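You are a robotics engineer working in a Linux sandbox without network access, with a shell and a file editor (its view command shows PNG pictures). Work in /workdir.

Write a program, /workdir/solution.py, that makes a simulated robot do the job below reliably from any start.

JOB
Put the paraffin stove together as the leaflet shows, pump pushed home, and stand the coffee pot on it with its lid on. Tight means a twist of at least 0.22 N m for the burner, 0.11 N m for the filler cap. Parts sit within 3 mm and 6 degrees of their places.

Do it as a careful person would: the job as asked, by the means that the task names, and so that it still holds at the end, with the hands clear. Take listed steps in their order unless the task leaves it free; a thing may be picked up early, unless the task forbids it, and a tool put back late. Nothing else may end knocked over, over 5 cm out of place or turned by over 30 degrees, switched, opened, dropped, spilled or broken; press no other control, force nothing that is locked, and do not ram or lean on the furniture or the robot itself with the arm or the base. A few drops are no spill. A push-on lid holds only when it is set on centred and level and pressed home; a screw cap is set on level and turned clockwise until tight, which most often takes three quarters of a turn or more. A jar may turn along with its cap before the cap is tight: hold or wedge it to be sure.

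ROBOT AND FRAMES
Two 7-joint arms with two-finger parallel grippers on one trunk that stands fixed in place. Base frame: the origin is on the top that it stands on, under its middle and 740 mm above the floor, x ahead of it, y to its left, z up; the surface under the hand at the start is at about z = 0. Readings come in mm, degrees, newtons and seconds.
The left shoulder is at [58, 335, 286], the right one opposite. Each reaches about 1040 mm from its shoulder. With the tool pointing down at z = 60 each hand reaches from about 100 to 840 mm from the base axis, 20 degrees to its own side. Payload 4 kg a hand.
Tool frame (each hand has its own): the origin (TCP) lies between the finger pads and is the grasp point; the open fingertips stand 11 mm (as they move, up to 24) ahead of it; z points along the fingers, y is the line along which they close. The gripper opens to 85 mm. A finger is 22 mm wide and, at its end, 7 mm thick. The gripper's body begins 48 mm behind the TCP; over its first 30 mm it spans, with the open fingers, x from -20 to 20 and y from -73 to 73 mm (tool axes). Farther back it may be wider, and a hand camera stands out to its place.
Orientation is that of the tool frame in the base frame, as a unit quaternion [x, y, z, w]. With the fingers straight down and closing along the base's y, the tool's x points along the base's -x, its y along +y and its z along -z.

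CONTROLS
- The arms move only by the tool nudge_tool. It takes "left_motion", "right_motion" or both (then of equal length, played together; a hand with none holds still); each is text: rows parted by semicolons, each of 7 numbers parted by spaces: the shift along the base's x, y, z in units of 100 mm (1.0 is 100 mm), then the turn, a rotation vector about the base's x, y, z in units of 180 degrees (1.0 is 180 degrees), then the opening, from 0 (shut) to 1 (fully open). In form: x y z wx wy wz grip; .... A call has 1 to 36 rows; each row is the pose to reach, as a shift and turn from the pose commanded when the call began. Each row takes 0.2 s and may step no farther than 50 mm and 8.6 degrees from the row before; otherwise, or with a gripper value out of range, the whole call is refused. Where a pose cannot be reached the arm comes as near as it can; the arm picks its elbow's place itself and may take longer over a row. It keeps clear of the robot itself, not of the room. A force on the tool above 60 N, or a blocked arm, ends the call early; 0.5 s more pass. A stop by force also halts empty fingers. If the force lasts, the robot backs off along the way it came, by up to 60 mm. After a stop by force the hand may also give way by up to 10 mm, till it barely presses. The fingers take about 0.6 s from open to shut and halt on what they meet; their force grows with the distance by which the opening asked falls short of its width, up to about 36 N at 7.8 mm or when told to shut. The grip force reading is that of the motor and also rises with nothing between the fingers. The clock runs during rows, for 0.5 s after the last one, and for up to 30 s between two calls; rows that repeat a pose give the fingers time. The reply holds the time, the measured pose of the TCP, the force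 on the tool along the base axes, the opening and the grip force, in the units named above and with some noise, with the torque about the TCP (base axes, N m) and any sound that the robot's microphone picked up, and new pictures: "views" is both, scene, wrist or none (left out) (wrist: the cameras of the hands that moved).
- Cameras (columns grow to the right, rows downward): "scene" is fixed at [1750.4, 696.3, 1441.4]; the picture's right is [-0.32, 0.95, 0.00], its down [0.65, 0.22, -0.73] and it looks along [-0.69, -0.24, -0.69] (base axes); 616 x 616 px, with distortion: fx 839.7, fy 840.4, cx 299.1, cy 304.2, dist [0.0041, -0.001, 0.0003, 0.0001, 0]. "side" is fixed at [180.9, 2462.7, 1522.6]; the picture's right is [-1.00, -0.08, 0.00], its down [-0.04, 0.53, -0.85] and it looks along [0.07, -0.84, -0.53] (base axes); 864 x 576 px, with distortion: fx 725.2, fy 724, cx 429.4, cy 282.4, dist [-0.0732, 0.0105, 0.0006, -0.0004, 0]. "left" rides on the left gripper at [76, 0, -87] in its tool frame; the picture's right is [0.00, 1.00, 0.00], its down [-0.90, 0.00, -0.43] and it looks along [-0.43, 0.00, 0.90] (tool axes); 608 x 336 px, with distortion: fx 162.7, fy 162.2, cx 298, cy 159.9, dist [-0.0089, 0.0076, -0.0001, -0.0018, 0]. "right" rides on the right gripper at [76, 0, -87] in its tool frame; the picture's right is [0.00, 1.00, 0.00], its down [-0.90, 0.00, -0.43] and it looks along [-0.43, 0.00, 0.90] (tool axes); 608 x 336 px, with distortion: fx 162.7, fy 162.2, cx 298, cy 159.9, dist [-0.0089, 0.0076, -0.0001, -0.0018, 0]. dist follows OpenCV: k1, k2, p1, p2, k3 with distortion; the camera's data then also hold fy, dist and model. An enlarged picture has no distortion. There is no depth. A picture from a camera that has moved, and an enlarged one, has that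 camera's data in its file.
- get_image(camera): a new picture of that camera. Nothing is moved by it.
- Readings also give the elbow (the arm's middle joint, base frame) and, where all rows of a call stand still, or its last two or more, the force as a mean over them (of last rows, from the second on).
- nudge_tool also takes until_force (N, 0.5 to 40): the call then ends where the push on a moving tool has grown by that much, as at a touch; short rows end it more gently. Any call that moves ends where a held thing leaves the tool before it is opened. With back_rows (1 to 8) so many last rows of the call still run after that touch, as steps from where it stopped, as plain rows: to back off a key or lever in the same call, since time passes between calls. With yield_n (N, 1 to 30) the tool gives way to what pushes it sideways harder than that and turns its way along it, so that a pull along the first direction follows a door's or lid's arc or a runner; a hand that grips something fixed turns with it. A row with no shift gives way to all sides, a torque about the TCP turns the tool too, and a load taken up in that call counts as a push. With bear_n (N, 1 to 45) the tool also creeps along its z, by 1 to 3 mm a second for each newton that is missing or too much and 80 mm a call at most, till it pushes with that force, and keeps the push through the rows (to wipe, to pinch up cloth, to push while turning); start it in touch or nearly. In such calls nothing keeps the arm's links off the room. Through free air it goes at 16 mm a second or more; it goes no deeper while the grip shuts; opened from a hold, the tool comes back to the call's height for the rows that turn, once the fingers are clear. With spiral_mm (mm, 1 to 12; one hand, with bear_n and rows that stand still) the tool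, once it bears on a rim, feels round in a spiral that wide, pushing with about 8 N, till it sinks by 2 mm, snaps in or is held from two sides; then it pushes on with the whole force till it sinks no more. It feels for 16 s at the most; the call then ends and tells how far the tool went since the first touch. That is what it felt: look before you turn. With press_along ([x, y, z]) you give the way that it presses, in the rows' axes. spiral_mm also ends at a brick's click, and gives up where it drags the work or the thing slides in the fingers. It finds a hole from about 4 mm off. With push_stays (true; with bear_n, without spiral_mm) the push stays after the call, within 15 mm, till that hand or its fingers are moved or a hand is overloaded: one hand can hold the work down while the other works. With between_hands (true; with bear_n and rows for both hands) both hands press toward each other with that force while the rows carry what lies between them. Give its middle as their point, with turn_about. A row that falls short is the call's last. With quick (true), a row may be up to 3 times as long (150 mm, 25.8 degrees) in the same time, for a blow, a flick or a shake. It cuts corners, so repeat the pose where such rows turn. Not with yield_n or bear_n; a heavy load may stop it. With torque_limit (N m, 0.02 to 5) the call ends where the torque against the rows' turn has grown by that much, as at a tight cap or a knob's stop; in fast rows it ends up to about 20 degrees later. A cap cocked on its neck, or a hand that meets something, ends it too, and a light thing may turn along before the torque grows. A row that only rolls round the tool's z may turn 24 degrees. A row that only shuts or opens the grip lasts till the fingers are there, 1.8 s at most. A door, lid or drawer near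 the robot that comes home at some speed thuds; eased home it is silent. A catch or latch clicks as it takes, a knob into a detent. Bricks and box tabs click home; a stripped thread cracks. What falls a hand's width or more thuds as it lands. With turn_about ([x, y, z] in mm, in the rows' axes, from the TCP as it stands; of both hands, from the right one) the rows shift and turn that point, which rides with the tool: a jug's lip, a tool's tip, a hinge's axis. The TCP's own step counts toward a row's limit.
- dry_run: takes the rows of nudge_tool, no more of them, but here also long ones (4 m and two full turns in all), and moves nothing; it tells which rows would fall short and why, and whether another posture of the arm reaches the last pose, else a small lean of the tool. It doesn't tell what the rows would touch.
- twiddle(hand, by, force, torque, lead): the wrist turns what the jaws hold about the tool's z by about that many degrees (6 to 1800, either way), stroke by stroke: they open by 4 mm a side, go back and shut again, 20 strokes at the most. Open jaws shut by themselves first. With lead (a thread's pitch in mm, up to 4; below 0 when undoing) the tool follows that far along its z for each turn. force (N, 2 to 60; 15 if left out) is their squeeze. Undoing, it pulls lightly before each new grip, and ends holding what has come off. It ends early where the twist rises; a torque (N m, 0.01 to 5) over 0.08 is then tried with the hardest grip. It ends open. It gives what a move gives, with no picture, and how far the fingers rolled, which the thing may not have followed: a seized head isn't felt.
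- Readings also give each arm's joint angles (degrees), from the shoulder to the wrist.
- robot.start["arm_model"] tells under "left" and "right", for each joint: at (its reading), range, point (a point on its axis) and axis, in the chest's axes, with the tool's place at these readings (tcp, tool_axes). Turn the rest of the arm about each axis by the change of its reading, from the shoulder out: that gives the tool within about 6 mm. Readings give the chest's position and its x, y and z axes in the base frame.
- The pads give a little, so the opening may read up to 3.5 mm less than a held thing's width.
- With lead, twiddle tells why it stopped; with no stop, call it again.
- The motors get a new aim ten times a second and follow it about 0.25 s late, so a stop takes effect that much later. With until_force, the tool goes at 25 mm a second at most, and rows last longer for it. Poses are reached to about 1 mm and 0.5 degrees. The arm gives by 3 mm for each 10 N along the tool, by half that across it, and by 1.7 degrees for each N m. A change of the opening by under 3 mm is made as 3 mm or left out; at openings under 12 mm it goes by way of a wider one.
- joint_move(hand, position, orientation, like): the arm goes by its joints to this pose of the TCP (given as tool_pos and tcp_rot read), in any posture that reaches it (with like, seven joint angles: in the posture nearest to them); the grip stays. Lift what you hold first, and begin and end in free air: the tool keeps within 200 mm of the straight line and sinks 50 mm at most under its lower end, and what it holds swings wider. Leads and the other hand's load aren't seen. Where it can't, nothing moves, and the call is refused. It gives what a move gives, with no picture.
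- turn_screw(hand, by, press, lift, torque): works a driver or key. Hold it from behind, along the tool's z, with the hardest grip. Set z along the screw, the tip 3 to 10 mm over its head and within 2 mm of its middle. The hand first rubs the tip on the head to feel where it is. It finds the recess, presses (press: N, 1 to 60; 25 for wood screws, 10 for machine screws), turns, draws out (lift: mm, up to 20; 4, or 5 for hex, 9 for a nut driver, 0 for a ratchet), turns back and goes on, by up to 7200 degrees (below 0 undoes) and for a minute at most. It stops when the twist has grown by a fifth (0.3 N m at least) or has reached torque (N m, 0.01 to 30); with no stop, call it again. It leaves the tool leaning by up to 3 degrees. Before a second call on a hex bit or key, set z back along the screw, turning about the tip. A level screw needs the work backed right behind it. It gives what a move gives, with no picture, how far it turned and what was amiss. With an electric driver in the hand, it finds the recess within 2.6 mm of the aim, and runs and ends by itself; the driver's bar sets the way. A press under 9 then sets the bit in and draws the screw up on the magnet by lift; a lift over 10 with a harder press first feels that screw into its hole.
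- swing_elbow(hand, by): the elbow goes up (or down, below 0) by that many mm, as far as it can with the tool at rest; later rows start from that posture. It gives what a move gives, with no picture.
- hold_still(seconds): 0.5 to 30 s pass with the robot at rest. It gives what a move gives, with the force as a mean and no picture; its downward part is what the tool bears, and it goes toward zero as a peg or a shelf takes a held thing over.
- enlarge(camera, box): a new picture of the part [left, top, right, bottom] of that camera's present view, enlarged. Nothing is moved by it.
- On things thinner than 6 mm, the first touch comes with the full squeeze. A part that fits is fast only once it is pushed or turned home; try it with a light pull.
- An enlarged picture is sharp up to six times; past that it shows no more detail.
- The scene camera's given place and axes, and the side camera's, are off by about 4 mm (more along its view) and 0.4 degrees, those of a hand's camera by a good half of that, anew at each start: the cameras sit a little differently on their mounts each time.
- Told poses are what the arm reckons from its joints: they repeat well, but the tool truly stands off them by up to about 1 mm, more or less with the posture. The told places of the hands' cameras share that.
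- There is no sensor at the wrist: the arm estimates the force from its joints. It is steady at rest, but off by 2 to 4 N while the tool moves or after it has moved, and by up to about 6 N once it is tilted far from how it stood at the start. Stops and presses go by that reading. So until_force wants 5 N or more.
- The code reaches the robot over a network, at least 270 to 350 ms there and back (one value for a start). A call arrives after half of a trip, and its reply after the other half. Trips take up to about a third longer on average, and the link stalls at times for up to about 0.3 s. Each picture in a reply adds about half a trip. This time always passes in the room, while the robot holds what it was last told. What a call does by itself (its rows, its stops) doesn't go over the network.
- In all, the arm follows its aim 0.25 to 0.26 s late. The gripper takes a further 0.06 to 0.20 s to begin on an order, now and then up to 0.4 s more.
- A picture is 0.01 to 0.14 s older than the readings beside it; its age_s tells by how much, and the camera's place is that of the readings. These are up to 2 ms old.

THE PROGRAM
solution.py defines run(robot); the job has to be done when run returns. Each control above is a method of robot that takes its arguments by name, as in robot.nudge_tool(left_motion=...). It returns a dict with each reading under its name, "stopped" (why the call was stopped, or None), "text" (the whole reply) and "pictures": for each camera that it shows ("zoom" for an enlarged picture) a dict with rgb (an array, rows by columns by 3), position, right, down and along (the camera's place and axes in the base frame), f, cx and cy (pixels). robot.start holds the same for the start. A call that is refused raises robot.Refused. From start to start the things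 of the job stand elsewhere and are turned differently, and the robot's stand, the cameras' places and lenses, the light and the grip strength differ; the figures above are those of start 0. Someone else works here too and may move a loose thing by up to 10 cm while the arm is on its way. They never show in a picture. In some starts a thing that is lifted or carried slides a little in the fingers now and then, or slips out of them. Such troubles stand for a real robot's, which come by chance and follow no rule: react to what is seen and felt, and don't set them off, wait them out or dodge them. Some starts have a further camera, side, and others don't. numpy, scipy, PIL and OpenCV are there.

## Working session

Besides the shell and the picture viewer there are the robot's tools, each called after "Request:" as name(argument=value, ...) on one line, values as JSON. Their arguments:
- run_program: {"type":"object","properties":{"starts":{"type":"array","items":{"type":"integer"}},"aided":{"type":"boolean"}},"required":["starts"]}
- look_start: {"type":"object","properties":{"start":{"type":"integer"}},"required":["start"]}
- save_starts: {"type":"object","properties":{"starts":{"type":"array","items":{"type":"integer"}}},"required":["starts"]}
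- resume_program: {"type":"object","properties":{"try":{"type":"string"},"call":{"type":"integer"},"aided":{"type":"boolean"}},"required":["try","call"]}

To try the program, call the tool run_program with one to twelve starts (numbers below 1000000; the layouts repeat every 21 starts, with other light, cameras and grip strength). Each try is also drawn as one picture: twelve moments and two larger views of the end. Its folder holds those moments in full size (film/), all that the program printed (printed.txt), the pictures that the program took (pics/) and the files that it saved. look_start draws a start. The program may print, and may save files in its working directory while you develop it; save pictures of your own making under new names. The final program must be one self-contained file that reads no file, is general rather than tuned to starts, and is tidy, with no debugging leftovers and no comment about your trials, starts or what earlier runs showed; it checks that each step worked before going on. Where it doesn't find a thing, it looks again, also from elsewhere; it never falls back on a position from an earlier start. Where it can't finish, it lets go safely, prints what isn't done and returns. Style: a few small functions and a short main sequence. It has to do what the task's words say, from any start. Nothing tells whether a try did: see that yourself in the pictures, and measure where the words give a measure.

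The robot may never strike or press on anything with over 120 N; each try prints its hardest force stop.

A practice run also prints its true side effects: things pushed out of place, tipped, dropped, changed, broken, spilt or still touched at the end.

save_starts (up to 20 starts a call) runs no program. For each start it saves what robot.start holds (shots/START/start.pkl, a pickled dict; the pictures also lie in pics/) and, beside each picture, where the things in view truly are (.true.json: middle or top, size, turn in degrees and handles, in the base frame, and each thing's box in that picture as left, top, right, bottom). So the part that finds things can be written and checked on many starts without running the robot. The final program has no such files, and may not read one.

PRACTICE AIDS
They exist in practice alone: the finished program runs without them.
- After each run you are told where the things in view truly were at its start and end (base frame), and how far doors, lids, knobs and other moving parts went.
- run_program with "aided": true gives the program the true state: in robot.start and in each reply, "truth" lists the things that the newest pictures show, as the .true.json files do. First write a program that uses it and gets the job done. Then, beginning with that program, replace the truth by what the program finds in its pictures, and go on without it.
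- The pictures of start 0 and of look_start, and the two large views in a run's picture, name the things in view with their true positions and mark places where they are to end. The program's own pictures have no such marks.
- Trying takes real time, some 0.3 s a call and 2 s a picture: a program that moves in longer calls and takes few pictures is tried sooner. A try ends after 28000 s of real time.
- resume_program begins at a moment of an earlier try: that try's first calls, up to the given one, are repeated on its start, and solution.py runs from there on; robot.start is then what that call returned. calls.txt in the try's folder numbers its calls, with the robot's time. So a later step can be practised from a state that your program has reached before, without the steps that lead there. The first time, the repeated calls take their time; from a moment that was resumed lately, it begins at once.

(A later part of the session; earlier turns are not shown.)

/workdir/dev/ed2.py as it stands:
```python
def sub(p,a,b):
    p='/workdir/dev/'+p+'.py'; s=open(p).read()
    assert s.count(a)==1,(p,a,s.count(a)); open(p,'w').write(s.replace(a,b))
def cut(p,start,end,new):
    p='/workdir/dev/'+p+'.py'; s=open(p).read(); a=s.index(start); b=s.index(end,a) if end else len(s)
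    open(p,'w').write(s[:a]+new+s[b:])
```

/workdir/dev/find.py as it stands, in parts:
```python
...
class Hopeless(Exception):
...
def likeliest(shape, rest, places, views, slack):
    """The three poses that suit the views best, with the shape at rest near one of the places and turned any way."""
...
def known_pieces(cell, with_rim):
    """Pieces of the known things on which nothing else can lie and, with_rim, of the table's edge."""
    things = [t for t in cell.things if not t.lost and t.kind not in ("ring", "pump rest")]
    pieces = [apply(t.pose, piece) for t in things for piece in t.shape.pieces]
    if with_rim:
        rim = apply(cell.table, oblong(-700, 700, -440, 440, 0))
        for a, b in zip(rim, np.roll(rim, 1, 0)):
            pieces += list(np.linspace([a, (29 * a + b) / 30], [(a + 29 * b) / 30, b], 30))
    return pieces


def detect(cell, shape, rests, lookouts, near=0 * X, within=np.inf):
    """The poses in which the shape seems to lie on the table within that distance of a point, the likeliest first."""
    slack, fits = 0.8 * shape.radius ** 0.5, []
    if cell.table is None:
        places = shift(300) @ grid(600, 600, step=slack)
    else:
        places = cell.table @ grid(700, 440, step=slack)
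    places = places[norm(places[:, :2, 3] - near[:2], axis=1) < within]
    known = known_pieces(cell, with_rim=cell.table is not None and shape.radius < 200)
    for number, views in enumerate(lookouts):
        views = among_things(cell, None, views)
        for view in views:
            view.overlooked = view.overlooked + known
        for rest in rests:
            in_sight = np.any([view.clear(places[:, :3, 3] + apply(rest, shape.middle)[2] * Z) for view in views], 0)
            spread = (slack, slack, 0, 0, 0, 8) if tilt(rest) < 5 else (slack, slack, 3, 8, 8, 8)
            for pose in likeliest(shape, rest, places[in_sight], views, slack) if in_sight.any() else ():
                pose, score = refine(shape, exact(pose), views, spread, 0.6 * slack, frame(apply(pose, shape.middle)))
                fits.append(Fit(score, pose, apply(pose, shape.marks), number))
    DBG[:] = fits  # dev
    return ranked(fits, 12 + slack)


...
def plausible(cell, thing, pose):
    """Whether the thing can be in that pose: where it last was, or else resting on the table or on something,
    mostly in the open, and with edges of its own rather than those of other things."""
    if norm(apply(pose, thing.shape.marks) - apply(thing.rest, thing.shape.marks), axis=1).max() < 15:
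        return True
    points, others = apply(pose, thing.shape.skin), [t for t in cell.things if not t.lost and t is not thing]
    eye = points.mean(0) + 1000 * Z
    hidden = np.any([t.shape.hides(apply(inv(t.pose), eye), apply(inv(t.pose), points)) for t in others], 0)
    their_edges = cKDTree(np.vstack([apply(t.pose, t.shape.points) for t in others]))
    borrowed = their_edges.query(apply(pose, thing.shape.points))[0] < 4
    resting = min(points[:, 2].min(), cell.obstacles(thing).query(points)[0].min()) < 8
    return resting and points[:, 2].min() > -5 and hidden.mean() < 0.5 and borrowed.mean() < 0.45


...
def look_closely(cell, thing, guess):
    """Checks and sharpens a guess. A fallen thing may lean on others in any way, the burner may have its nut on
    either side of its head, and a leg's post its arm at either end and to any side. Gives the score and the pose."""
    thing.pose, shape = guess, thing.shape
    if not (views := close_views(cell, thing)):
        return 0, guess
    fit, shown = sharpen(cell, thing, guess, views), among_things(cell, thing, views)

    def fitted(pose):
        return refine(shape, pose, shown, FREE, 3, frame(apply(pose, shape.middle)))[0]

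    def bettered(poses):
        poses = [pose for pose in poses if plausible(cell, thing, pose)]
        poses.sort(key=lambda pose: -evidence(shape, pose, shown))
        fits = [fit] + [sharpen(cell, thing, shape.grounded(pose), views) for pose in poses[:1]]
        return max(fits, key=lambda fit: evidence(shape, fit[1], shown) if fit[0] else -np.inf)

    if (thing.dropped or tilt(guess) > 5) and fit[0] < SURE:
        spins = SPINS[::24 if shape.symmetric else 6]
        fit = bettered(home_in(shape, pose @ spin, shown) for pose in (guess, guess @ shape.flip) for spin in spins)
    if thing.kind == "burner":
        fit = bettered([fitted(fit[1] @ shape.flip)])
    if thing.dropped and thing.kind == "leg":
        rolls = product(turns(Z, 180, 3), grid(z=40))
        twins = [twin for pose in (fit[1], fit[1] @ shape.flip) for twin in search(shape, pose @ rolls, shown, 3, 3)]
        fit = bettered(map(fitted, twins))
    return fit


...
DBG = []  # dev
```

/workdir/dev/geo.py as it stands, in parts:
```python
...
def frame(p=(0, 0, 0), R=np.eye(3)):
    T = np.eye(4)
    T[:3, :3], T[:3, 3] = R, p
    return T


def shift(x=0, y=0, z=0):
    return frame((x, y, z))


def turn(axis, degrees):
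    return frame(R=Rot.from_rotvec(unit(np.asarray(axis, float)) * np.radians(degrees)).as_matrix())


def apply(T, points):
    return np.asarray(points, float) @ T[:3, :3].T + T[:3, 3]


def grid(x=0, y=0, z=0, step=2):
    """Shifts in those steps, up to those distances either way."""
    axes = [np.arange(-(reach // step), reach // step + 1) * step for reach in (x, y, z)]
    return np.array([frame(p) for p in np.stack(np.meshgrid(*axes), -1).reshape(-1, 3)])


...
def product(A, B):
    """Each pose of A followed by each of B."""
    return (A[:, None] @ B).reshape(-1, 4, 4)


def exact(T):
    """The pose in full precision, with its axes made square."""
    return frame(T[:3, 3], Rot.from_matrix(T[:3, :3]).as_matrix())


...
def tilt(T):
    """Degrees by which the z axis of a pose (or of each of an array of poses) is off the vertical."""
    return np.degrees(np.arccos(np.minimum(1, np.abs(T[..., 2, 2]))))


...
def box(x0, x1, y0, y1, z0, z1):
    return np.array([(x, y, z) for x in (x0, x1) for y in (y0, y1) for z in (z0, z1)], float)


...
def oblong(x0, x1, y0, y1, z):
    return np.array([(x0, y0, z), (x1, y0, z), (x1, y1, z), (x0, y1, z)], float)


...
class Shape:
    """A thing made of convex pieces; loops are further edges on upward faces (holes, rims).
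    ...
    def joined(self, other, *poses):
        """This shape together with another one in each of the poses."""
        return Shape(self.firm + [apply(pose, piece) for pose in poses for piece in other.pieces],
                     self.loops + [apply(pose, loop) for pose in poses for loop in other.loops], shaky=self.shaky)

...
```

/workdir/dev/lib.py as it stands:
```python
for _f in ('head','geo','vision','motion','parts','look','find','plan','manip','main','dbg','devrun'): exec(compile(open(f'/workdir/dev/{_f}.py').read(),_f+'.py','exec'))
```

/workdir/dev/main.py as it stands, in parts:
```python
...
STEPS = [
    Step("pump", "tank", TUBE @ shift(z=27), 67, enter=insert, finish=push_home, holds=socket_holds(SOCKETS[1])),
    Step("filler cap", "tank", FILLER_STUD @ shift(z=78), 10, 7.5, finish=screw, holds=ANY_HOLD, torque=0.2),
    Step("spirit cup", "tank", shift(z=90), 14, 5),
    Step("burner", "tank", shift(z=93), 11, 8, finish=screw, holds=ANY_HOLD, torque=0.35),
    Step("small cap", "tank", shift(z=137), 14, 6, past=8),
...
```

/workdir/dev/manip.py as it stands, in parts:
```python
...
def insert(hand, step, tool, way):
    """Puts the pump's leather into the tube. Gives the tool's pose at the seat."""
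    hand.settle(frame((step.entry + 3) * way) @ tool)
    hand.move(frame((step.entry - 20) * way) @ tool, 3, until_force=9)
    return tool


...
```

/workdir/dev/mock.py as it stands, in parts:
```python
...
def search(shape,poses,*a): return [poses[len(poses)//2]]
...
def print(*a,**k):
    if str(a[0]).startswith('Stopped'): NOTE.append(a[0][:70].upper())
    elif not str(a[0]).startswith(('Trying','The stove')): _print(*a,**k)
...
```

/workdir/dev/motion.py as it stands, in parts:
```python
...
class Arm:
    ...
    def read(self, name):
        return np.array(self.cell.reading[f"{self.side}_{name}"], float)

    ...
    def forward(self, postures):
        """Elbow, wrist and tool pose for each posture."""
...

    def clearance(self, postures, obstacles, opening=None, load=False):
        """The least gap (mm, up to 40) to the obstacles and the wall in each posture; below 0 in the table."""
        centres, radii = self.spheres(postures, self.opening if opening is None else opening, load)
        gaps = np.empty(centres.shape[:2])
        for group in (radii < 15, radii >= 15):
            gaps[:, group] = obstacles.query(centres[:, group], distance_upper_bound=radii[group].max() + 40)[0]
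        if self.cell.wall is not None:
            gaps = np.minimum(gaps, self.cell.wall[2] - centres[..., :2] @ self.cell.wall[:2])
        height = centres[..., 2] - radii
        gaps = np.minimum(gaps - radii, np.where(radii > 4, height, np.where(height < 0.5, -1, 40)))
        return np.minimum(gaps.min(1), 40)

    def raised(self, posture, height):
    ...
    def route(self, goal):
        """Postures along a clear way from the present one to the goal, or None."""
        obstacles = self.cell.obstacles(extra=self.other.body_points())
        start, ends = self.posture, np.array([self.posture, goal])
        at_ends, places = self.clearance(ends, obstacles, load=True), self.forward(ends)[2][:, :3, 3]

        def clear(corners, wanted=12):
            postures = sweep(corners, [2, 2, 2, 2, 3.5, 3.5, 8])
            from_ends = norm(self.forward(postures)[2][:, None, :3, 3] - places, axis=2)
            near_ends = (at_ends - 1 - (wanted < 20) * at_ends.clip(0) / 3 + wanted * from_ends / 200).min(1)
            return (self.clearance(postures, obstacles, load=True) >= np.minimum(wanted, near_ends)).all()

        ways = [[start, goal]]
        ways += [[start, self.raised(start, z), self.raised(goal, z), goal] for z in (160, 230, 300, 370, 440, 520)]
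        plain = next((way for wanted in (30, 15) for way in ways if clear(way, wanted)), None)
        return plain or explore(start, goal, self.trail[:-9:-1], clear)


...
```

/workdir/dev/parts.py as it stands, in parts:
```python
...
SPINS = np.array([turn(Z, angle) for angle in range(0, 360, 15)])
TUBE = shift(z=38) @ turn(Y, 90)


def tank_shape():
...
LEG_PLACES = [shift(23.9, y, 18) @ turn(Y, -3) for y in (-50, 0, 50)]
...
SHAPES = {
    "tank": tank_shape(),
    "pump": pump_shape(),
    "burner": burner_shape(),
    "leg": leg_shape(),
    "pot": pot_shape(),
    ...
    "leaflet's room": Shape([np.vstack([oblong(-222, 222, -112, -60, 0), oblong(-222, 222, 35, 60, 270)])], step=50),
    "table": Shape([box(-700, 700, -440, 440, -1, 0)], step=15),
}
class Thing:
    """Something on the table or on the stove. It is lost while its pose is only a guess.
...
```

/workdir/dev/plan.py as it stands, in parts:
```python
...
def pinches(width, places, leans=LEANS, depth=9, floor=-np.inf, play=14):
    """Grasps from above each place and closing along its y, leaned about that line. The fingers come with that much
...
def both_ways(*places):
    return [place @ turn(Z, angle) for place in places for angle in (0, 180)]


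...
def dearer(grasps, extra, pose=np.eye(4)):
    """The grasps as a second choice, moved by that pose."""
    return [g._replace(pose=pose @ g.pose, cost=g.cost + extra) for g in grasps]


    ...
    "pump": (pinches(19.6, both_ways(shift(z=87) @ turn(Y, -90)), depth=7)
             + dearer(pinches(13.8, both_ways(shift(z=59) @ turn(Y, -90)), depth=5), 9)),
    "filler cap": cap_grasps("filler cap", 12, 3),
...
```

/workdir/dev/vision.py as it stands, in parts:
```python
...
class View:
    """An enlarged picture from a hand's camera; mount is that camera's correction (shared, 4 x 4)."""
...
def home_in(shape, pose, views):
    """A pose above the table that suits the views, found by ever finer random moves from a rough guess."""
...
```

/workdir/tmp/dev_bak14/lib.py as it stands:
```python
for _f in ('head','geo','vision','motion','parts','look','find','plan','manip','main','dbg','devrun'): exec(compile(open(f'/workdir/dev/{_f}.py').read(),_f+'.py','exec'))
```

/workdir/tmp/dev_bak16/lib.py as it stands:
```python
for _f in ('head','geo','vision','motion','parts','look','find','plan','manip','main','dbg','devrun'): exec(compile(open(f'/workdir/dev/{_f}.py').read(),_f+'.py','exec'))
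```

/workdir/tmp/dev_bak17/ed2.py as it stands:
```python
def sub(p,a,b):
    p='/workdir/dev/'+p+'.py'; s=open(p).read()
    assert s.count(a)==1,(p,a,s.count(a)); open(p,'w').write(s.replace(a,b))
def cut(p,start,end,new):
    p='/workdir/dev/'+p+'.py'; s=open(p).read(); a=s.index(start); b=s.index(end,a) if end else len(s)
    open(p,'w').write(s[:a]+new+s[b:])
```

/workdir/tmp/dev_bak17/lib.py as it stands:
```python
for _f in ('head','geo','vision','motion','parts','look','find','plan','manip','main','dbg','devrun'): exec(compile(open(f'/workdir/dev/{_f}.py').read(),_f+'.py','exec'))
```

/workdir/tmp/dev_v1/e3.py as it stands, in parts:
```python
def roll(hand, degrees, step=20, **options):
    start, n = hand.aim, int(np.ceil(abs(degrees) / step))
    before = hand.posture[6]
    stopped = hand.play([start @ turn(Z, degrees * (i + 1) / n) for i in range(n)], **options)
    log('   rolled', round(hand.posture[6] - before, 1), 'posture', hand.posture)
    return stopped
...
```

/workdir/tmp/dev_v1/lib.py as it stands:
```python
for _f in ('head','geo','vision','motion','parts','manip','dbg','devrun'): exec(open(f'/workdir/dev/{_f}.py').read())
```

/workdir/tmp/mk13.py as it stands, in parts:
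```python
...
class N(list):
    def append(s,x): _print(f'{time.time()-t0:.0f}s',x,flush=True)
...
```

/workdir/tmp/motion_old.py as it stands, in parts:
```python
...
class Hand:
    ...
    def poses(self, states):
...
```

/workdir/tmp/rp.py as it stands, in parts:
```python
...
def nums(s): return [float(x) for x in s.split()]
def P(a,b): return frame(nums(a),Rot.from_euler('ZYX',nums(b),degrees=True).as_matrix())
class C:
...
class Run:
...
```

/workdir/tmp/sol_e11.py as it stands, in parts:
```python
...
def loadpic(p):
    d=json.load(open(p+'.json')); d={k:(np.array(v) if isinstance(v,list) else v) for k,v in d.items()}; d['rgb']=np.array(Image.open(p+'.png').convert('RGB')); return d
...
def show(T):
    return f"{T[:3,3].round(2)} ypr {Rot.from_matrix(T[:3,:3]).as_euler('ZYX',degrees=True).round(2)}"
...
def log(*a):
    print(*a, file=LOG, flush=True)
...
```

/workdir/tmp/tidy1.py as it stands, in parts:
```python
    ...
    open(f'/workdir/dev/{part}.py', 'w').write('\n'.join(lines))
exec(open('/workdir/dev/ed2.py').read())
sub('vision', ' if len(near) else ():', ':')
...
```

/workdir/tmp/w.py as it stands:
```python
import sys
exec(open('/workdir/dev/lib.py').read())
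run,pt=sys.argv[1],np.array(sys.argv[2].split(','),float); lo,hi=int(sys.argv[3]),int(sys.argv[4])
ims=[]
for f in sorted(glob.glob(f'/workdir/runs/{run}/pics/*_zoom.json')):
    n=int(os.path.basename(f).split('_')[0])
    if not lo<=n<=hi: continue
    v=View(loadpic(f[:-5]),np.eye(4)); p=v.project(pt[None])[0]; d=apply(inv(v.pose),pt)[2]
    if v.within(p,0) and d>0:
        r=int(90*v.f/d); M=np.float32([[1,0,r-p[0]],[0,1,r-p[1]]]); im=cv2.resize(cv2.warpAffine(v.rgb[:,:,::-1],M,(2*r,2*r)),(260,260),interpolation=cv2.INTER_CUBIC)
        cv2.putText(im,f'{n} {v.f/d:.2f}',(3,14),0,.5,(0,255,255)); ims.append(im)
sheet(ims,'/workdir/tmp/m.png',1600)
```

View /workdir/tmp/m.png

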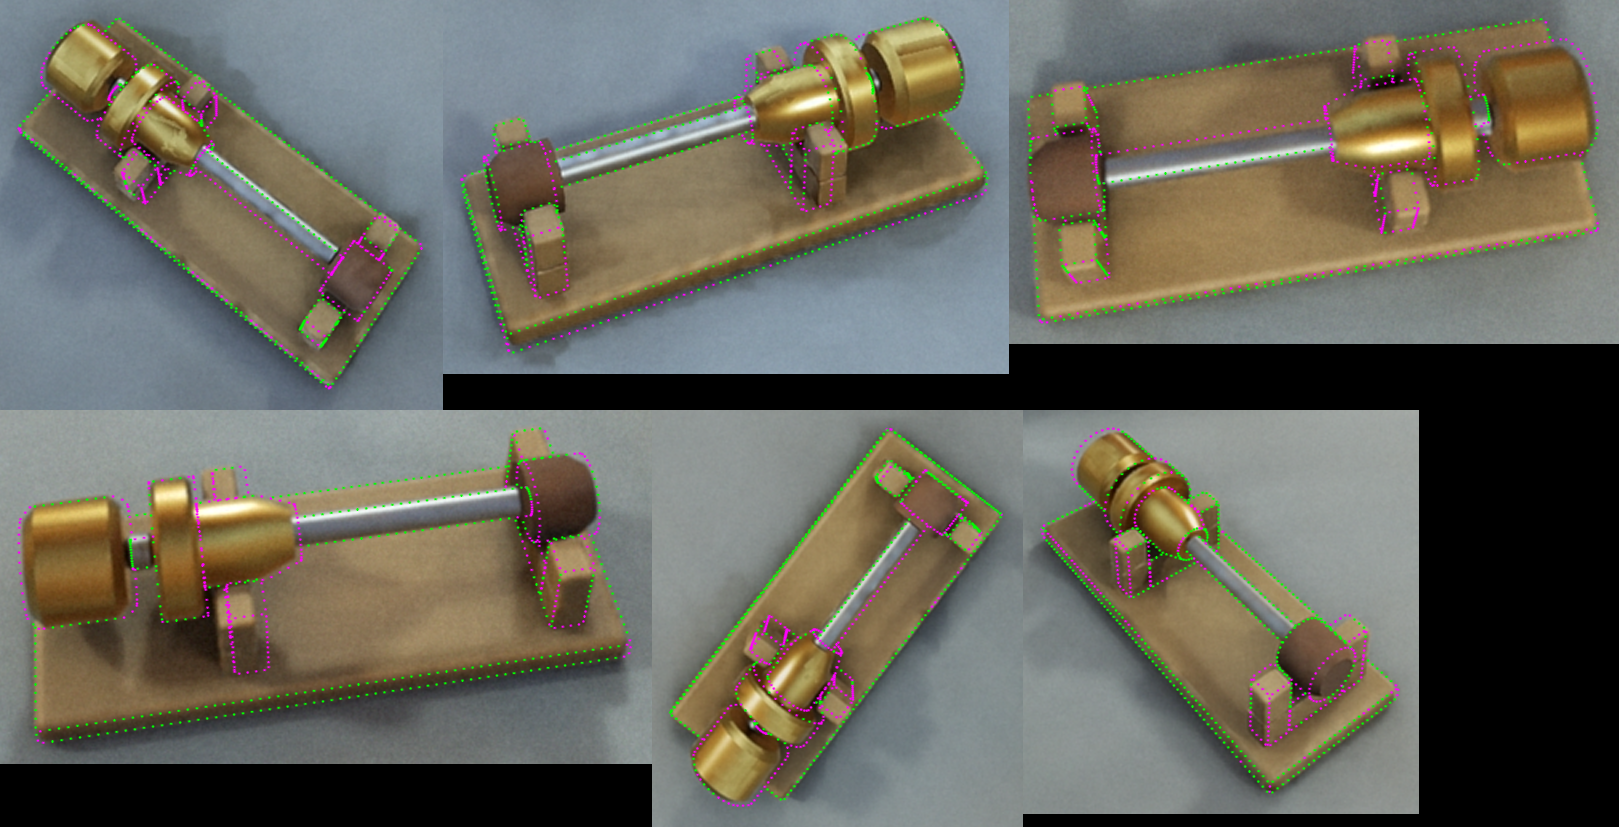

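```bash
cd /workdir; ls runs/040_start345/pics | grep -c png; ls runs/040_start345/pics | grep png | sort -n | sed -n '178,200p' | tr '\n' ' '; python3 tmp/w.py 040_start345 340,175,10 600 640; echo done
```

```text
1003
637_zoom.png 638_zoom.png 644_zoom.png 647_zoom.png 662_zoom.png 664_zoom.png 666_zoom.png 675_zoom.png 676_zoom.png 677_zoom.png 678_zoom.png 679_zoom.png 681_zoom.png 682_zoom.png 683_zoom.png 684_zoom.png 685_zoom.png 686_zoom.png 687_zoom.png 689_zoom.png 690_zoom.png 691_zoom.png 692_zoom.png doneTraceback (most recent call last):
  File "/workdir/tmp/w.py", line 12, in <module>
    sheet(ims,'/workdir/tmp/m.png',1600)
    ~~~~~^^^^^^^^^^^^^^^^^^^^^^^^^^^^^^^
  File "dbg.py", line 25, in sheet
  File "dbg.py", line 25, in <genexpr>
ValueError: max() iterable argument is empty
```

View /workdir/tmp/m.png

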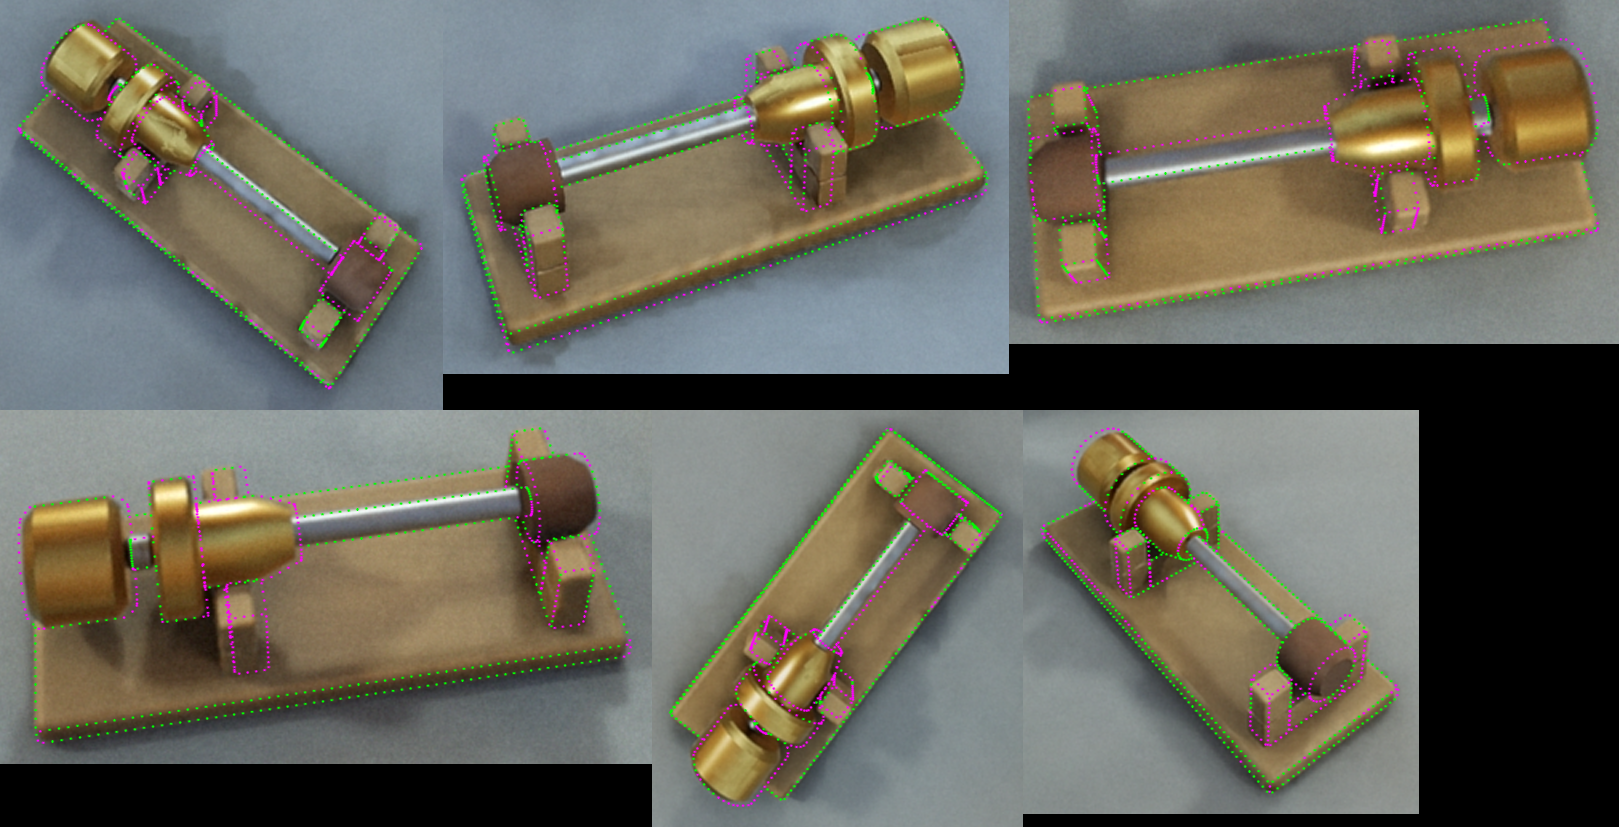

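```bash
cd /workdir; python3 -c "
import cv2,numpy as np
ims=[cv2.imread(f'runs/040_start345/pics/{n}_zoom.png') for n in (662,664,666)]
ims=[cv2.resize(i,(640,int(640*i.shape[0]/i.shape[1]))) for i in ims]
h=max(i.shape[0] for i in ims)
cv2.imwrite('tmp/m2.png',np.hstack([np.pad(i,((0,h-i.shape[0]),(0,0),(0,0))) for i in ims]))"
```

```text
(no output)
```

View /workdir/tmp/m2.png

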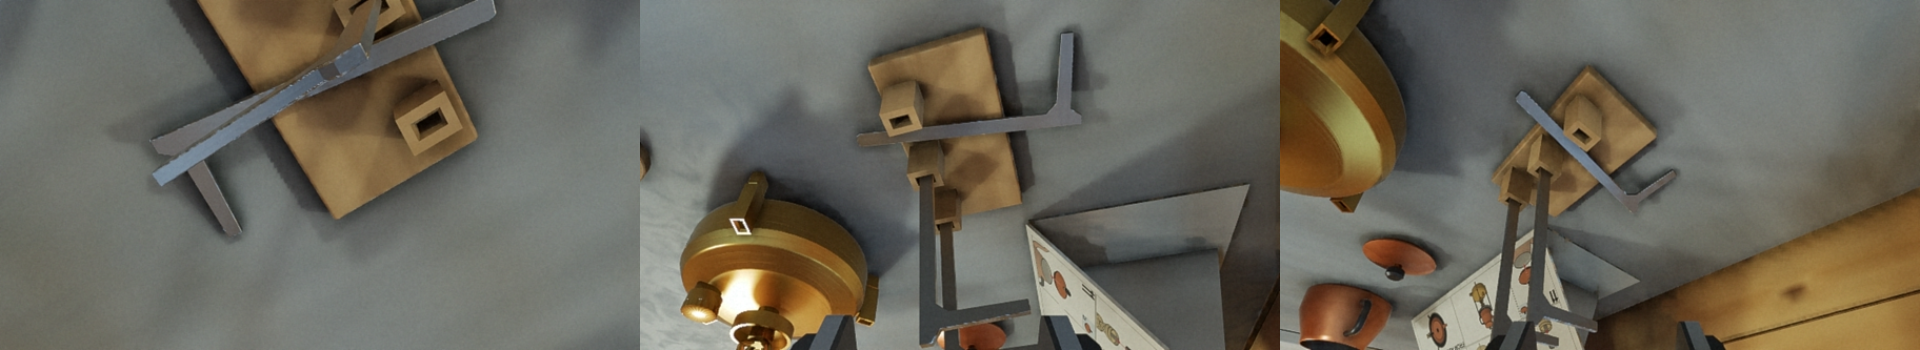

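```bash
cd /workdir; cat dev/vision.py; grep -n "^table\|mount" runs/040_start345/log.txt | cut -c1-200; nproc
```

```text
# ---------------------------------------------------------------- fitting shapes to pictures

class View:
    """An enlarged picture from a hand's camera; mount is that camera's correction (shared, 4 x 4)."""

    def __init__(self, picture, mount):
        axes = np.c_[picture["right"], picture["down"], picture["along"]]
        self.told = frame(picture["position"], Rot.from_matrix(axes).as_matrix())
        self.mount, self.f, self.centre = mount, picture["f"], np.array([picture["cx"], picture["cy"]])
        self.rgb, self.size = picture["rgb"], np.array(picture["rgb"].shape[1::-1])
        self.lab = cv2.GaussianBlur(cv2.cvtColor(np.float32(self.rgb) / 255, cv2.COLOR_RGB2Lab), (0, 0), 0.7)
        self.blockers, self.overlooked = [], []

    @property
    def pose(self):
        return self.told @ self.mount

    def project(self, points):
        local = apply(inv(self.pose), points)
        return self.centre + self.f * local[..., :2] / np.maximum(local[..., 2:], 1)

    def within(self, pixels, margin=3):
        return ((pixels > margin) & (pixels < self.size - 1 - margin)).all(-1)

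    def open_pixels(self):
        """A mask of the pixels inside the picture's border and away from the pieces that are to be overlooked."""
        mask = np.zeros(self.size[::-1], np.uint8)
        mask[2:-2, 2:-2] = 1
        for piece in self.overlooked:
            cv2.fillConvexPoly(mask, cv2.convexHull(np.int32(self.project(piece).clip(-1e4, 1e4))), 0)
        return cv2.erode(mask, np.ones((11, 11)))

    def clear(self, points):
        """Which points are in the picture and not behind something known."""
        clear = self.within(self.project(points))
        for shape, pose in self.blockers:
            clear[clear] = ~shape.hides(apply(inv(pose), self.pose[:3, 3]), apply(inv(pose), points[clear]))
        return clear


def pick_from(image, pixels):
    """Interpolated values of an image at an array (n, m, 2) of pixels."""
    return cv2.remap(image, np.float32(pixels), None, cv2.INTER_LINEAR, borderMode=cv2.BORDER_REPLICATE)


class Trace:
    """The edge points of a shape in one view, and the picture's edges near each of them."""

    def __init__(self, shape, pose, view, reach):
        eye = apply(inv(pose), view.pose[:3, 3])
        index, outline = shape.edges(eye)
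        keep = view.clear(apply(pose, shape.points[index]))
        index, outline = index[keep], outline[keep]
        self.view, self.local = view, shape.points[index]
        world = apply(pose, self.local)
        self.pixels = view.project(world)
        self.scale = view.f / max(30, apply(inv(view.pose), pose[:3, 3])[2])
        step = view.project(apply(pose, self.local + 0.1 * shape.tangents[index])) - self.pixels
        self.tangent = unit(step)
        self.normal = self.tangent[:, ::-1] * [1, -1]
        self.weight = shape.length[index] * norm(step, axis=1) * 10 / self.scale * np.where(outline, 1, 0.5)
        self.offsets = self.strength = np.zeros((0, 1))
        if len(index):
            self.find_edges(int(reach * self.scale) + 3)

    def find_edges(self, half):
        s = np.arange(-half, half + 1.0)
        line = self.pixels[:, None] + s[:, None] * self.normal[:, None]
        lab = sum(pick_from(self.view.lab, line + k * self.tangent[:, None]) for k in (-2, -1, 0, 1, 2)) / 5
        g = norm(lab[:, 2:] - lab[:, :-2], axis=2) / 2
        before, here, after = g[:, :-2], g[:, 1:-1], g[:, 2:]
        peak = (here > before) & (here >= after)
        self.offsets = s[2:-2] + 0.5 * (before - after) / np.minimum(before - 2 * here + after, -1e-6) * peak
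        self.strength = peak * here ** 2 / (here ** 2 + 1.5 ** 2) * (0.7 + 0.3 * here / (here + 5))

    def residuals(self, pose, sigma):
        """Distance (px) from each point to the edges near it, and how well each is matched (0 to 1)."""
        moved = ((self.view.project(apply(pose, self.local)) - self.pixels) * self.normal).sum(1)
        gap = self.offsets - moved[:, None]
        near = self.strength * np.exp(-0.5 * (gap / max(0.8, sigma * self.scale)) ** 2)
        return (near * gap).sum(1) / (near.sum(1) + 1e-9), near.max(1)

    def slopes(self, pose):
        """How the points move along their normals with a twist of the shape, and of the camera."""
        camera = self.view.pose
        p = apply(inv(camera) @ pose, self.local)
        g = np.c_[self.normal, -(self.normal * p[:, :2]).sum(1) / p[:, 2]] * self.view.f / p[:, 2:]
        h = g @ camera[:3, :3].T @ pose[:3, :3]
        return np.c_[h, np.cross(self.local, h)], -np.c_[g, np.cross(p, g)]


def refine(shape, pose, views, spread, reach=2.0, about=None, mount=None, play=0):
    """Fits a pose to the views; spread is how far (mm, degrees) each of its six freedoms may be off, in its own axes
    or in those of the pose "about". With mount, that camera correction is fitted as well, within about play mm.
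    Gives the pose and the share of its edges that were found."""
    spread = np.r_[spread, np.multiply([1, 1, 1, 0.1, 0.1, 0.1], play)]
    axes = np.eye(12)
    if about is not None:
        own = inv(about) @ pose
        axes[:3, :3] = axes[3:6, 3:6] = own[:3, :3]
        axes[:3, 3:6] = np.cross(own[:3, 3], own[:3, :3].T).T
    axes /= (spread * np.tile([1, 1, 1] + [np.pi / 180] * 3, 2) + 1e-5)[:, None]
    prior, total = axes.T @ axes, np.zeros(12)
    for start, end in ((reach / 2, reach / 4), (reach / 4, 0.2)):
        traces = [t for t in (Trace(shape, pose, view, 2.5 * start) for view in views) if len(t.local)]
        for sigma in np.geomspace(start, end, 8):
            H, b = prior, -prior @ total
            for trace in traces:
                gap, match = trace.residuals(pose, sigma)
                J = np.hstack(trace.slopes(pose))
                w = trace.weight * match / (match + 0.2) / (3 * trace.scale * max(sigma, 0.3)) ** 2
                H, b = H + J.T @ (J * w[:, None]), b + J.T @ (w * gap)
            step = np.linalg.solve(H, b)
            total += step
            pose = twisted(pose, step[:6])
            if mount is not None:
                mount[:] = twisted(mount, step[6:])
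    found = sum(t.weight @ t.residuals(pose, 0.4)[1] for t in traces)
    return pose, found / (sum(t.weight.sum() for t in traces) + 10)


def evidence(shape, pose, views):
    """How much more of the shape's edges the views show than they would by chance (mm)."""
    traces = (Trace(shape, pose, view, 1.5) for view in views)
    return sum(t.weight @ (t.residuals(pose, 0.4)[1] - 0.25) for t in traces if len(t.local))


def edge_maps(view, blur):
    """For each of eight directions, how clear an edge runs that way within blur pixels of each pixel."""
    lab = cv2.GaussianBlur(view.lab, (0, 0), max(0.3, blur / 4))
    gx, gy = (cv2.Sobel(lab, cv2.CV_32F, dx, 1 - dx) / 8 for dx in (1, 0))
    xx, yy, xy = (gx * gx).sum(2), (gy * gy).sum(2), (gx * gy).sum(2)
    power, across = np.hypot(xx - yy, 2 * xy), np.arctan2(2 * xy, xx - yy)
    strength = power / (power + 1.5 ** 2) * (0.7 + 0.3 * power / (power + 25))
    strength *= (power > 0.5 * cv2.dilate(power, np.ones((3, 3)))) * view.open_pixels()
    disc = cv2.getStructuringElement(cv2.MORPH_ELLIPSE, (2 * round(blur) + 1,) * 2)
    suited = [np.maximum(0, -np.cos(across - k * np.pi / 4)) ** 3 for k in range(8)]
    maps = np.array([cv2.dilate(strength * share, disc) for share in suited], np.float32)
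    maps -= 0.5 * np.roll(maps, 4, 0)
    return np.array([cv2.GaussianBlur(m, (0, 0), blur / 2) for m in maps])


def matches(shape, poses, view, maps, count):
    """How well about count of the shape's edge points lie on edges of the view, in each of many poses."""
    scores, middles = np.zeros(len(poses)), poses[:, :3, :3] @ np.float32(shape.middle) + poses[:, :3, 3]
    margin = -shape.radius * view.f / max(30, view.pose[2, 3] - middles[0, 2])
    near = np.flatnonzero(view.within(view.project(middles), margin))
    if not len(near):
        return scores
    local = np.float32(inv(view.pose)) @ np.float32(poses[near])
    eyes = -np.einsum("nji,nj->ni", local[:, :3, :3], local[:, :3, 3])
    keys = np.round(6 * unit(eyes - shape.middle)) @ [1, 20, 400]
    order = np.argsort(keys)
    for group in np.split(order, np.flatnonzero(np.diff(keys[order])) + 1):
        index = shape.sample(keys[group[0]], eyes[group[len(group) // 2]], count)
        for part in np.array_split(group, 1 + len(group) * count // 50000):
            R = local[part, :3, :3].reshape(-1, 3)
            p, t = ((R @ np.float32(a[index].T)).reshape(len(part), 3, -1) for a in (shape.points, shape.tangents))
            p += local[part, :3, 3:]
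            u, v = p[:, 0] / np.maximum(p[:, 2], 1), p[:, 1] / np.maximum(p[:, 2], 1)
            way = np.rint(np.arctan2(t[:, 1] - v * t[:, 2], t[:, 0] - u * t[:, 2]) * (8 / np.pi)).astype(int) % 8
            u, v = (np.clip(np.rint(view.f * w + float(centre)), 0, int(size) - 1).astype(int)
                    for w, centre, size in zip((u, v), view.centre, view.size))
            scores[near[part]] = maps[way, v, u].mean(1)
    return scores


def search(shape, poses, views, slack, number):
    """That number of unlike poses which suit the views best, from many that lie about slack mm apart."""
    maps = []
    for view in views:
        distance = np.median(norm(poses[:, :3, 3] - view.pose[:3, 3], axis=1))
        maps.append(edge_maps(view, max(1, 0.5 * slack * view.f / distance)))
    for count, kept in ((24, max(1500, len(poses) // 15)), (150, 1500)):
        scores = sum(matches(shape, poses, view, m, count) for view, m in zip(views, maps))
        poses = poses[np.argsort(-scores)[:kept]]
    marks, best = poses[:, :3, :3] @ shape.marks.T + poses[:, :3, 3:], []
    while len(poses) and len(best) < number:
        best.append(poses[0])
        unlike = norm(marks - marks[0], axis=1).max(1) > 2 * slack
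        poses, marks = poses[unlike], marks[unlike]
    return best


def home_in(shape, pose, views):
    """A pose above the table that suits the views, found by ever finer random moves from a rough guess."""
    random, poses, count = np.random.default_rng(0), [pose], 6000
    for slack in (8, 8, 5, 3, 2):
        steps = slack * random.uniform(0.5, 4, (count, 1)) * random.normal(size=(2, count, 3))
        moves = np.tile(np.eye(4), (count, 1, 1))
        moves[:, :3, 3], moves[:, :3, :3] = steps[0], Rot.from_rotvec(steps[1] * 1.5 / shape.radius).as_matrix()
        poses = product(np.array(poses), frame(shape.middle) @ moves @ frame(-shape.middle))
        poses[:, 2, 3] = np.maximum(poses[:, 2, 3], -(poses[:, 2, :3] @ thinned(shape.corners, 8).T).min(1))
        poses = search(shape, poses, views, slack, 5)
    return refine(shape, poses[0], views, np.full(6, 4), 3, frame(apply(poses[0], shape.middle)))[0]
67:table [448.93  23.13  -0.  ] ypr [-0.08  0.    0.01] leaflet [684.47 304.3    0.03] ypr [-1.77 -0.    0.01] wall [  0.     1.   473.74]
91:   mount [ 1.19 -0.61 -3.87] ypr [-0.21  0.03 -0.04] tank [449.04 -33.11  -0.01] ypr [-16.39   0.01   0.01] 0.58 10
104:   mount [ 1.69 -1.13 -0.2 ] ypr [-0.06  0.08 -0.09] tank [449.41 -32.85  -0.01] ypr [-16.43   0.01   0.01] 0.6 10
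2
```

```bash
cd /workdir; cat > tmp/d345.py <<'E'
exec(open('/workdir/tmp/rp.py').read())
import sys,time
run=sys.argv[1]; kind=sys.argv[2]; lo,hi=int(sys.argv[3]),int(sys.argv[4])
d=f'/workdir/runs/{run}'; L=open(d+'/log.txt').read().split('\n')
n=next(i for i,l in enumerate(L) if l.startswith('>>>> DROP '+kind))
near=np.array(nums(re.search(r'\[([^\]]*)\]',L[n]).group(1)))
last={}
for l in L[:n]:
    m=re.match(r'   located (.*?) (\d\.\d\d) \[([^\]]*)\] ypr \[([^\]]*)\]',l)
    if m and float(m.group(2))>.3: last[m.group(1)]=P(m.group(3),m.group(4))
cell=C(); cell.things=[Thing(k,last[k]) for k in ('tank','pot','ring','leg stand','lid','pump rest','peg')]
cell.things+=[Thing('leg',last['leg stand']@p) for p in LEG_PLACES if norm((last['leg stand']@p-last['leg'])[:2,3])>15]
m=re.search(r'table \[([^\]]*)\] ypr \[([^\]]*)\] leaflet \[([^\]]*)\] ypr \[([^\]]*)\]','\n'.join(L))
cell.table=P(*m.groups()[:2]); cell.things.insert(0,Thing("leaflet's room",P(*m.groups()[2:])))
fs=[f for f in sorted(glob.glob(d+'/pics/*_zoom.json'),key=lambda f:int(os.path.basename(f).split('_')[0])) if lo<=int(os.path.basename(f).split('_')[0])<=hi]
groups={}
for f in fs:
    v=View(loadpic(f[:-5]),np.eye(4)); groups.setdefault(tuple((v.told[:3,3]/5).round()),[]).append(v)
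look=[g[1:] if len(g)>1 else g for g in groups.values()]
print([len(g) for g in look])
def kp(cell,with_rim,skip):
    things=[t for t in cell.things if not t.lost and t.kind not in skip]
    pieces=[apply(t.pose,piece) for t in things for piece in t.shape.pieces]
    rim=apply(cell.table,oblong(-700,700,-440,440,0))
    for a,b in zip(rim,np.roll(rim,1,0)): pieces+=list(np.linspace([a,(29*a+b)/30],[(a+29*b)/30,b],30))
    return pieces
t=Thing(kind)
for name,skip in (('asis',('ring','pump rest')),('stand',('ring','pump rest','leg stand'))):
    known_pieces=lambda c,with_rim: kp(c,with_rim,skip)
    for lname,lk,within in (('close',[sum(look[:3],[])],160),('round',look[3:],280)):
        t0=time.time(); poses=detect(cell,t.shape,t.tumbles,lk,near,within)
        print(name,lname,round(time.time()-t0),'s'); 
        for p in poses[:4]: print('    ',apply(p,t.shape.middle).round(),show(p),[round(f.score,2) for f in DBG if norm(f.marks-apply(p,t.shape.marks),axis=1).max()<20])
E
python3 tmp/d345.py 040_start345 leg 662 725; grep -n "^detect leg" runs/040_start345/log.txt | head -2; ls runs/040_start345/pics | grep png | sort -n | sed -n '200,240p' | tr '\n' ' '
```

```text
[1, 1, 1, 4, 6, 7, 4, 1, 5, 6]
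asis close 6 s
asis round 35 s
     [143.  -6.  11.] [ 62.1   12.41 -11.92] ypr [ 91.77  83.17 102.45] [np.float64(0.76), np.float64(0.76)]
     [195. 133. -11.] [118.64 169.91 -22.28] ypr [177.43 -63.28 -23.95] [np.float64(0.71), np.float64(0.72), np.float64(0.71)]
     [122.  -2.  12.] [199.03 -10.25 -24.89] ypr [122.82  77.36 -47.36] [np.float64(0.72)]
     [205. 129. -11.] [126.92 164.64 -10.3 ] ypr [-176.19  -70.55  -29.88] [np.float64(0.71), np.float64(0.72), np.float64(0.71)]
stand close 5 s
     [338. 202.  -4.] [374.71 278.96   2.72] ypr [ -8.49 -17.91  89.15] [np.float64(0.31)]
     [358. 170.  34.] [343.93  89.57   7.74] ypr [168.62  84.7   86.84] [np.float64(0.31), np.float64(0.31)]
stand round 30 s
     [143.  -6.  11.] [ 62.1   12.41 -11.92] ypr [ 91.77  83.17 102.45] [np.float64(0.76), np.float64(0.76)]
     [195. 133. -11.] [118.64 169.91 -22.28] ypr [177.43 -63.28 -23.95] [np.float64(0.71), np.float64(0.72), np.float64(0.71)]
     [122.  -2.  12.] [199.03 -10.25 -24.89] ypr [122.82  77.36 -47.36] [np.float64(0.72)]
     [205. 129. -11.] [126.92 164.64 -10.3 ] ypr [-176.19  -70.55  -29.88] [np.float64(0.71), np.float64(0.72), np.float64(0.71)]
74:detect leg stand
1042:detect leg
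692_zoom.png 693_zoom.png 695_zoom.png 696_zoom.png 697_zoom.png 701_zoom.png 702_zoom.png 703_zoom.png 704_zoom.png 705_zoom.png 707_zoom.png 708_zoom.png 709_zoom.png 710_zoom.png 711_zoom.png 712_zoom.png 713_zoom.png 715_zoom.png 716_zoom.png 717_zoom.png 718_zoom.png 719_zoom.png 720_zoom.png 721_zoom.png 728_zoom.png 732_zoom.png 736_zoom.png 740_zoom.png 742_zoom.png 744_zoom.png 747_zoom.png 751_zoom.png 755_zoom.png 762_zoom.png 763_zoom.png 764_zoom.png 765_zoom.png 766_zoom.png 770_zoom.png 771_zoom.png 772_zoom.png 
```

```bash
cd /workdir; cp -r dev tmp/dev_bak18; cat > tmp/edit18.py <<'E'
exec(open('/workdir/dev/ed2.py').read())
# the pump's second grasp is by its cap
sub('plan','dearer(pinches(13.8, both_ways(shift(z=59) @ turn(Y, -90)), depth=5), 9))','dearer(pinches(22.8, both_ways(shift(z=63) @ turn(Y, -90)), depth=7), 9))')
# a way may not lead through things because an end of it is tight elsewhere
sub('motion','''    def clearance(self, postures, obstacles, opening=None, load=False):
        """The least gap (mm, up to 40) to the obstacles and the wall in each posture; below 0 in the table."""
''','''    def gaps(self, postures, obstacles, opening=None, load=False):
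        """Each sphere's gap (mm, up to 40) to the obstacles and the wall in each posture; below 0 in the table."""
''')
sub('motion','''        return np.minimum(gaps.min(1), 40)
''','''        return np.minimum(gaps, 40)

    def clearance(self, postures, obstacles, opening=None, load=False):
        return self.gaps(postures, obstacles, opening, load).min(1)
''')
sub('motion','''        """Postures along a clear way from the present one to the goal, or None."""
''','''        """Postures along a clear way from the present one to the goal, or None.
        Near its ends it may be as tight as they are, but only for those parts of the arm that touch there."""
''')
sub('motion','''        at_ends, places = self.clearance(ends, obstacles, load=True), self.forward(ends)[2][:, :3, 3]
''','''        end_gaps, places = self.gaps(ends, obstacles, load=True), self.forward(ends)[2][:, :3, 3]
        at_ends, floor = end_gaps.min(1), np.where(end_gaps.min(0) < 3, -np.inf, -0.9)
''')
sub('motion','''            return (self.clearance(postures, obstacles, load=True) >= np.minimum(wanted, near_ends)).all()
''','''            least = np.maximum(np.minimum(wanted, near_ends)[:, None], floor)
            return (self.gaps(postures, obstacles, load=True) >= least).all()
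''')
# nothing lies on the table's edge
sub('find','''    """Whether the thing can be in that pose: where it last was, or else resting on the table or on something,
    mostly in the open, and with edges of its own rather than those of other things."""
''','''    """Whether the thing can be in that pose: where it last was, or else resting on the table or on something,
    mostly in the open, and with edges of its own rather than those of other things or of the table."""
''')
sub('find','''    points, others = apply(pose, thing.shape.skin), [t for t in cell.things if not t.lost and t is not thing]
''','''    if (np.abs(apply(inv(cell.table) @ pose, thing.shape.middle)[:2]) > TABLE - 30).any():
        return False
    points, others = apply(pose, thing.shape.skin), [t for t in cell.things if not t.lost and t is not thing]
''')
sub('find','rim = apply(cell.table, oblong(-700, 700, -440, 440, 0))','rim = apply(cell.table, oblong(-TABLE[0], TABLE[0], -TABLE[1], TABLE[1], 0))')
sub('find','places = cell.table @ grid(700, 440, step=slack)','places = cell.table @ grid(*TABLE, step=slack)')
sub('parts','Shape([box(-700, 700, -440, 440, -1, 0)], step=15)','Shape([box(-TABLE[0], TABLE[0], -TABLE[1], TABLE[1], -1, 0)], step=15)')
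sub('parts','''TUBE = shift(z=38) @ turn(Y, 90)
''','''TUBE = shift(z=38) @ turn(Y, 90)
TABLE = np.array([700, 440])
''')
# a leg that fell upright may have toppled onto something
sub('find','''        spins = SPINS[::24 if shape.symmetric else 6]
        fit = bettered(home_in(shape, pose @ spin, shown) for pose in (guess, guess @ shape.flip) for spin in spins)
''','''        starts = list(product(np.array([guess, guess @ shape.flip]), SPINS[::24 if shape.symmetric else 6]))
        if thing.kind == "leg" and tilt(guess) < 60:
            places = frame(apply(guess, shape.middle) * [1, 1, 0]) @ grid(120, 120, step=8)
            starts += [exact(pose) for rest in thing.tumbles for pose in likeliest(shape, rest, places, shown, 8)]
        fit = bettered(home_in(shape, start, shown) for start in starts)
''')
E
python3 tmp/edit18.py; grep -n "def product" -A6 dev/geo.py; grep -n "def grid" -A8 dev/geo.py
cat > tmp/dl.py <<'E'
exec(open('/workdir/tmp/rp.py').read())
import sys,time
run=sys.argv[1]; nth=int(sys.argv[2]) if len(sys.argv)>2 else 0
R=Run(run); L=R.lines; kind='leg'
n=[i for i,l in enumerate(L) if 'FAILED the leg slipped' in l][nth]
last={}
for l in L[:n]:
    m=re.match(r'   located (.*?) (\d\.\d\d) \[([^\]]*)\] ypr \[([^\]]*)\]',l)
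    if m and float(m.group(2))>.3: last[m.group(1)]=P(m.group(3),m.group(4))
cell=C(); cell.things=[Thing(k,last[k]) for k in ('tank','pot','ring','leg stand','lid','pump rest','peg')]
done=sum(l.startswith('== leg') for l in L[:n]); shape=SHAPES['tank']
for st in STEPS[:6+done]: shape=shape.joined(SHAPES[st.kind],st.seat)
cell.things[0].shape=shape
first=next(i for i in range(n,len(L)) if L[i].startswith('   located leg '))
m=re.match(r'   located (.*?) (\d\.\d\d) \[([^\]]*)\] ypr \[([^\]]*)\] moved \[([^\]]*)\] ypr \[([^\]]*)\]',L[first])
guess=P(m.group(3),m.group(4))@inv(P(m.group(5),m.group(6)))
taken=[P(*re.match(r'   located leg \S+ \[([^\]]*)\] ypr \[([^\]]*)\]',l).groups()) for l in L[:n] if l.startswith('   located leg 0')]
cell.things+=[Thing('leg',last['leg stand']@p) for p in LEG_PLACES if min(norm((last['leg stand']@p-q)[:2,3]) for q in taken)>15]
m=re.search(r'table \[([^\]]*)\] ypr \[([^\]]*)\] leaflet \[([^\]]*)\] ypr \[([^\]]*)\]','\n'.join(L))
cell.table=P(*m.groups()[:2]); cell.things.insert(0,Thing("leaflet's room",P(*m.groups()[2:])))
t=Thing('leg',guess); t.lost=t.dropped=True; cell.things.append(t)
cell.trunk=np.array([[0,0,50.]]); cell.obstacles=lambda *ig: cKDTree(np.vstack([x.skin for x in cell.things if x not in ig]))
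views=R.views(R.nof[first]); close_views=lambda c,th: views
log=lambda *a: print(*a)
print(run,'guess',show(guess),len(views),'views; legs in stand',sum(x.kind=='leg' for x in cell.things)-1)
for l in L[first:first+4]:
    if 'located' in l: print('  was:',l[:90])
t0=time.time(); s,p=look_closely(cell,t,guess); print('RESULT',round(s,2),show(p),'middle',apply(p,t.shape.middle).round(),round(time.time()-t0),'s')
E
grep -l "FAILED the leg slipped" runs/03*/log.txt runs/040*/log.txt runs/02[89]*/log.txt; OMP_NUM_THREADS=1 python3 tmp/dl.py 040_start345 | cut -c1-150
```

```text
39:def product(A, B):
40-    """Each pose of A followed by each of B."""
41-    return (A[:, None] @ B).reshape(-1, 4, 4)
42-
43-
44-def exact(T):
45-    """The pose in full precision, with its axes made square."""
28:def grid(x=0, y=0, z=0, step=2):
29-    """Shifts in those steps, up to those distances either way."""
30-    axes = [np.arange(-(reach // step), reach // step + 1) * step for reach in (x, y, z)]
31-    return np.array([frame(p) for p in np.stack(np.meshgrid(*axes), -1).reshape(-1, 3)])
32-
33-
34-def turns(axis, reach, step):
35-    """Turns in those steps, up to that angle either way."""
36-    return np.array([turn(axis, angle) for angle in np.arange(-(reach // step), reach // step + 1) * step])
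runs/031_start7/log.txt
runs/033_start192/log.txt
runs/035_start224/log.txt
runs/035_start239/log.txt
runs/037_start281/log.txt
runs/040_start337/log.txt
runs/040_start339/log.txt
runs/040_start343/log.txt
runs/040_start345/log.txt
runs/040_start352/log.txt
runs/040_start355/log.txt
runs/028_start106/log.txtTraceback (most recent call last):
  File "/workdir/tmp/dl.py", line 4, in <module>
    R=Run(run); L=R.lines; kind='leg'
  File "<string>", line 30, in __init__
IndexError: list index out of range
```

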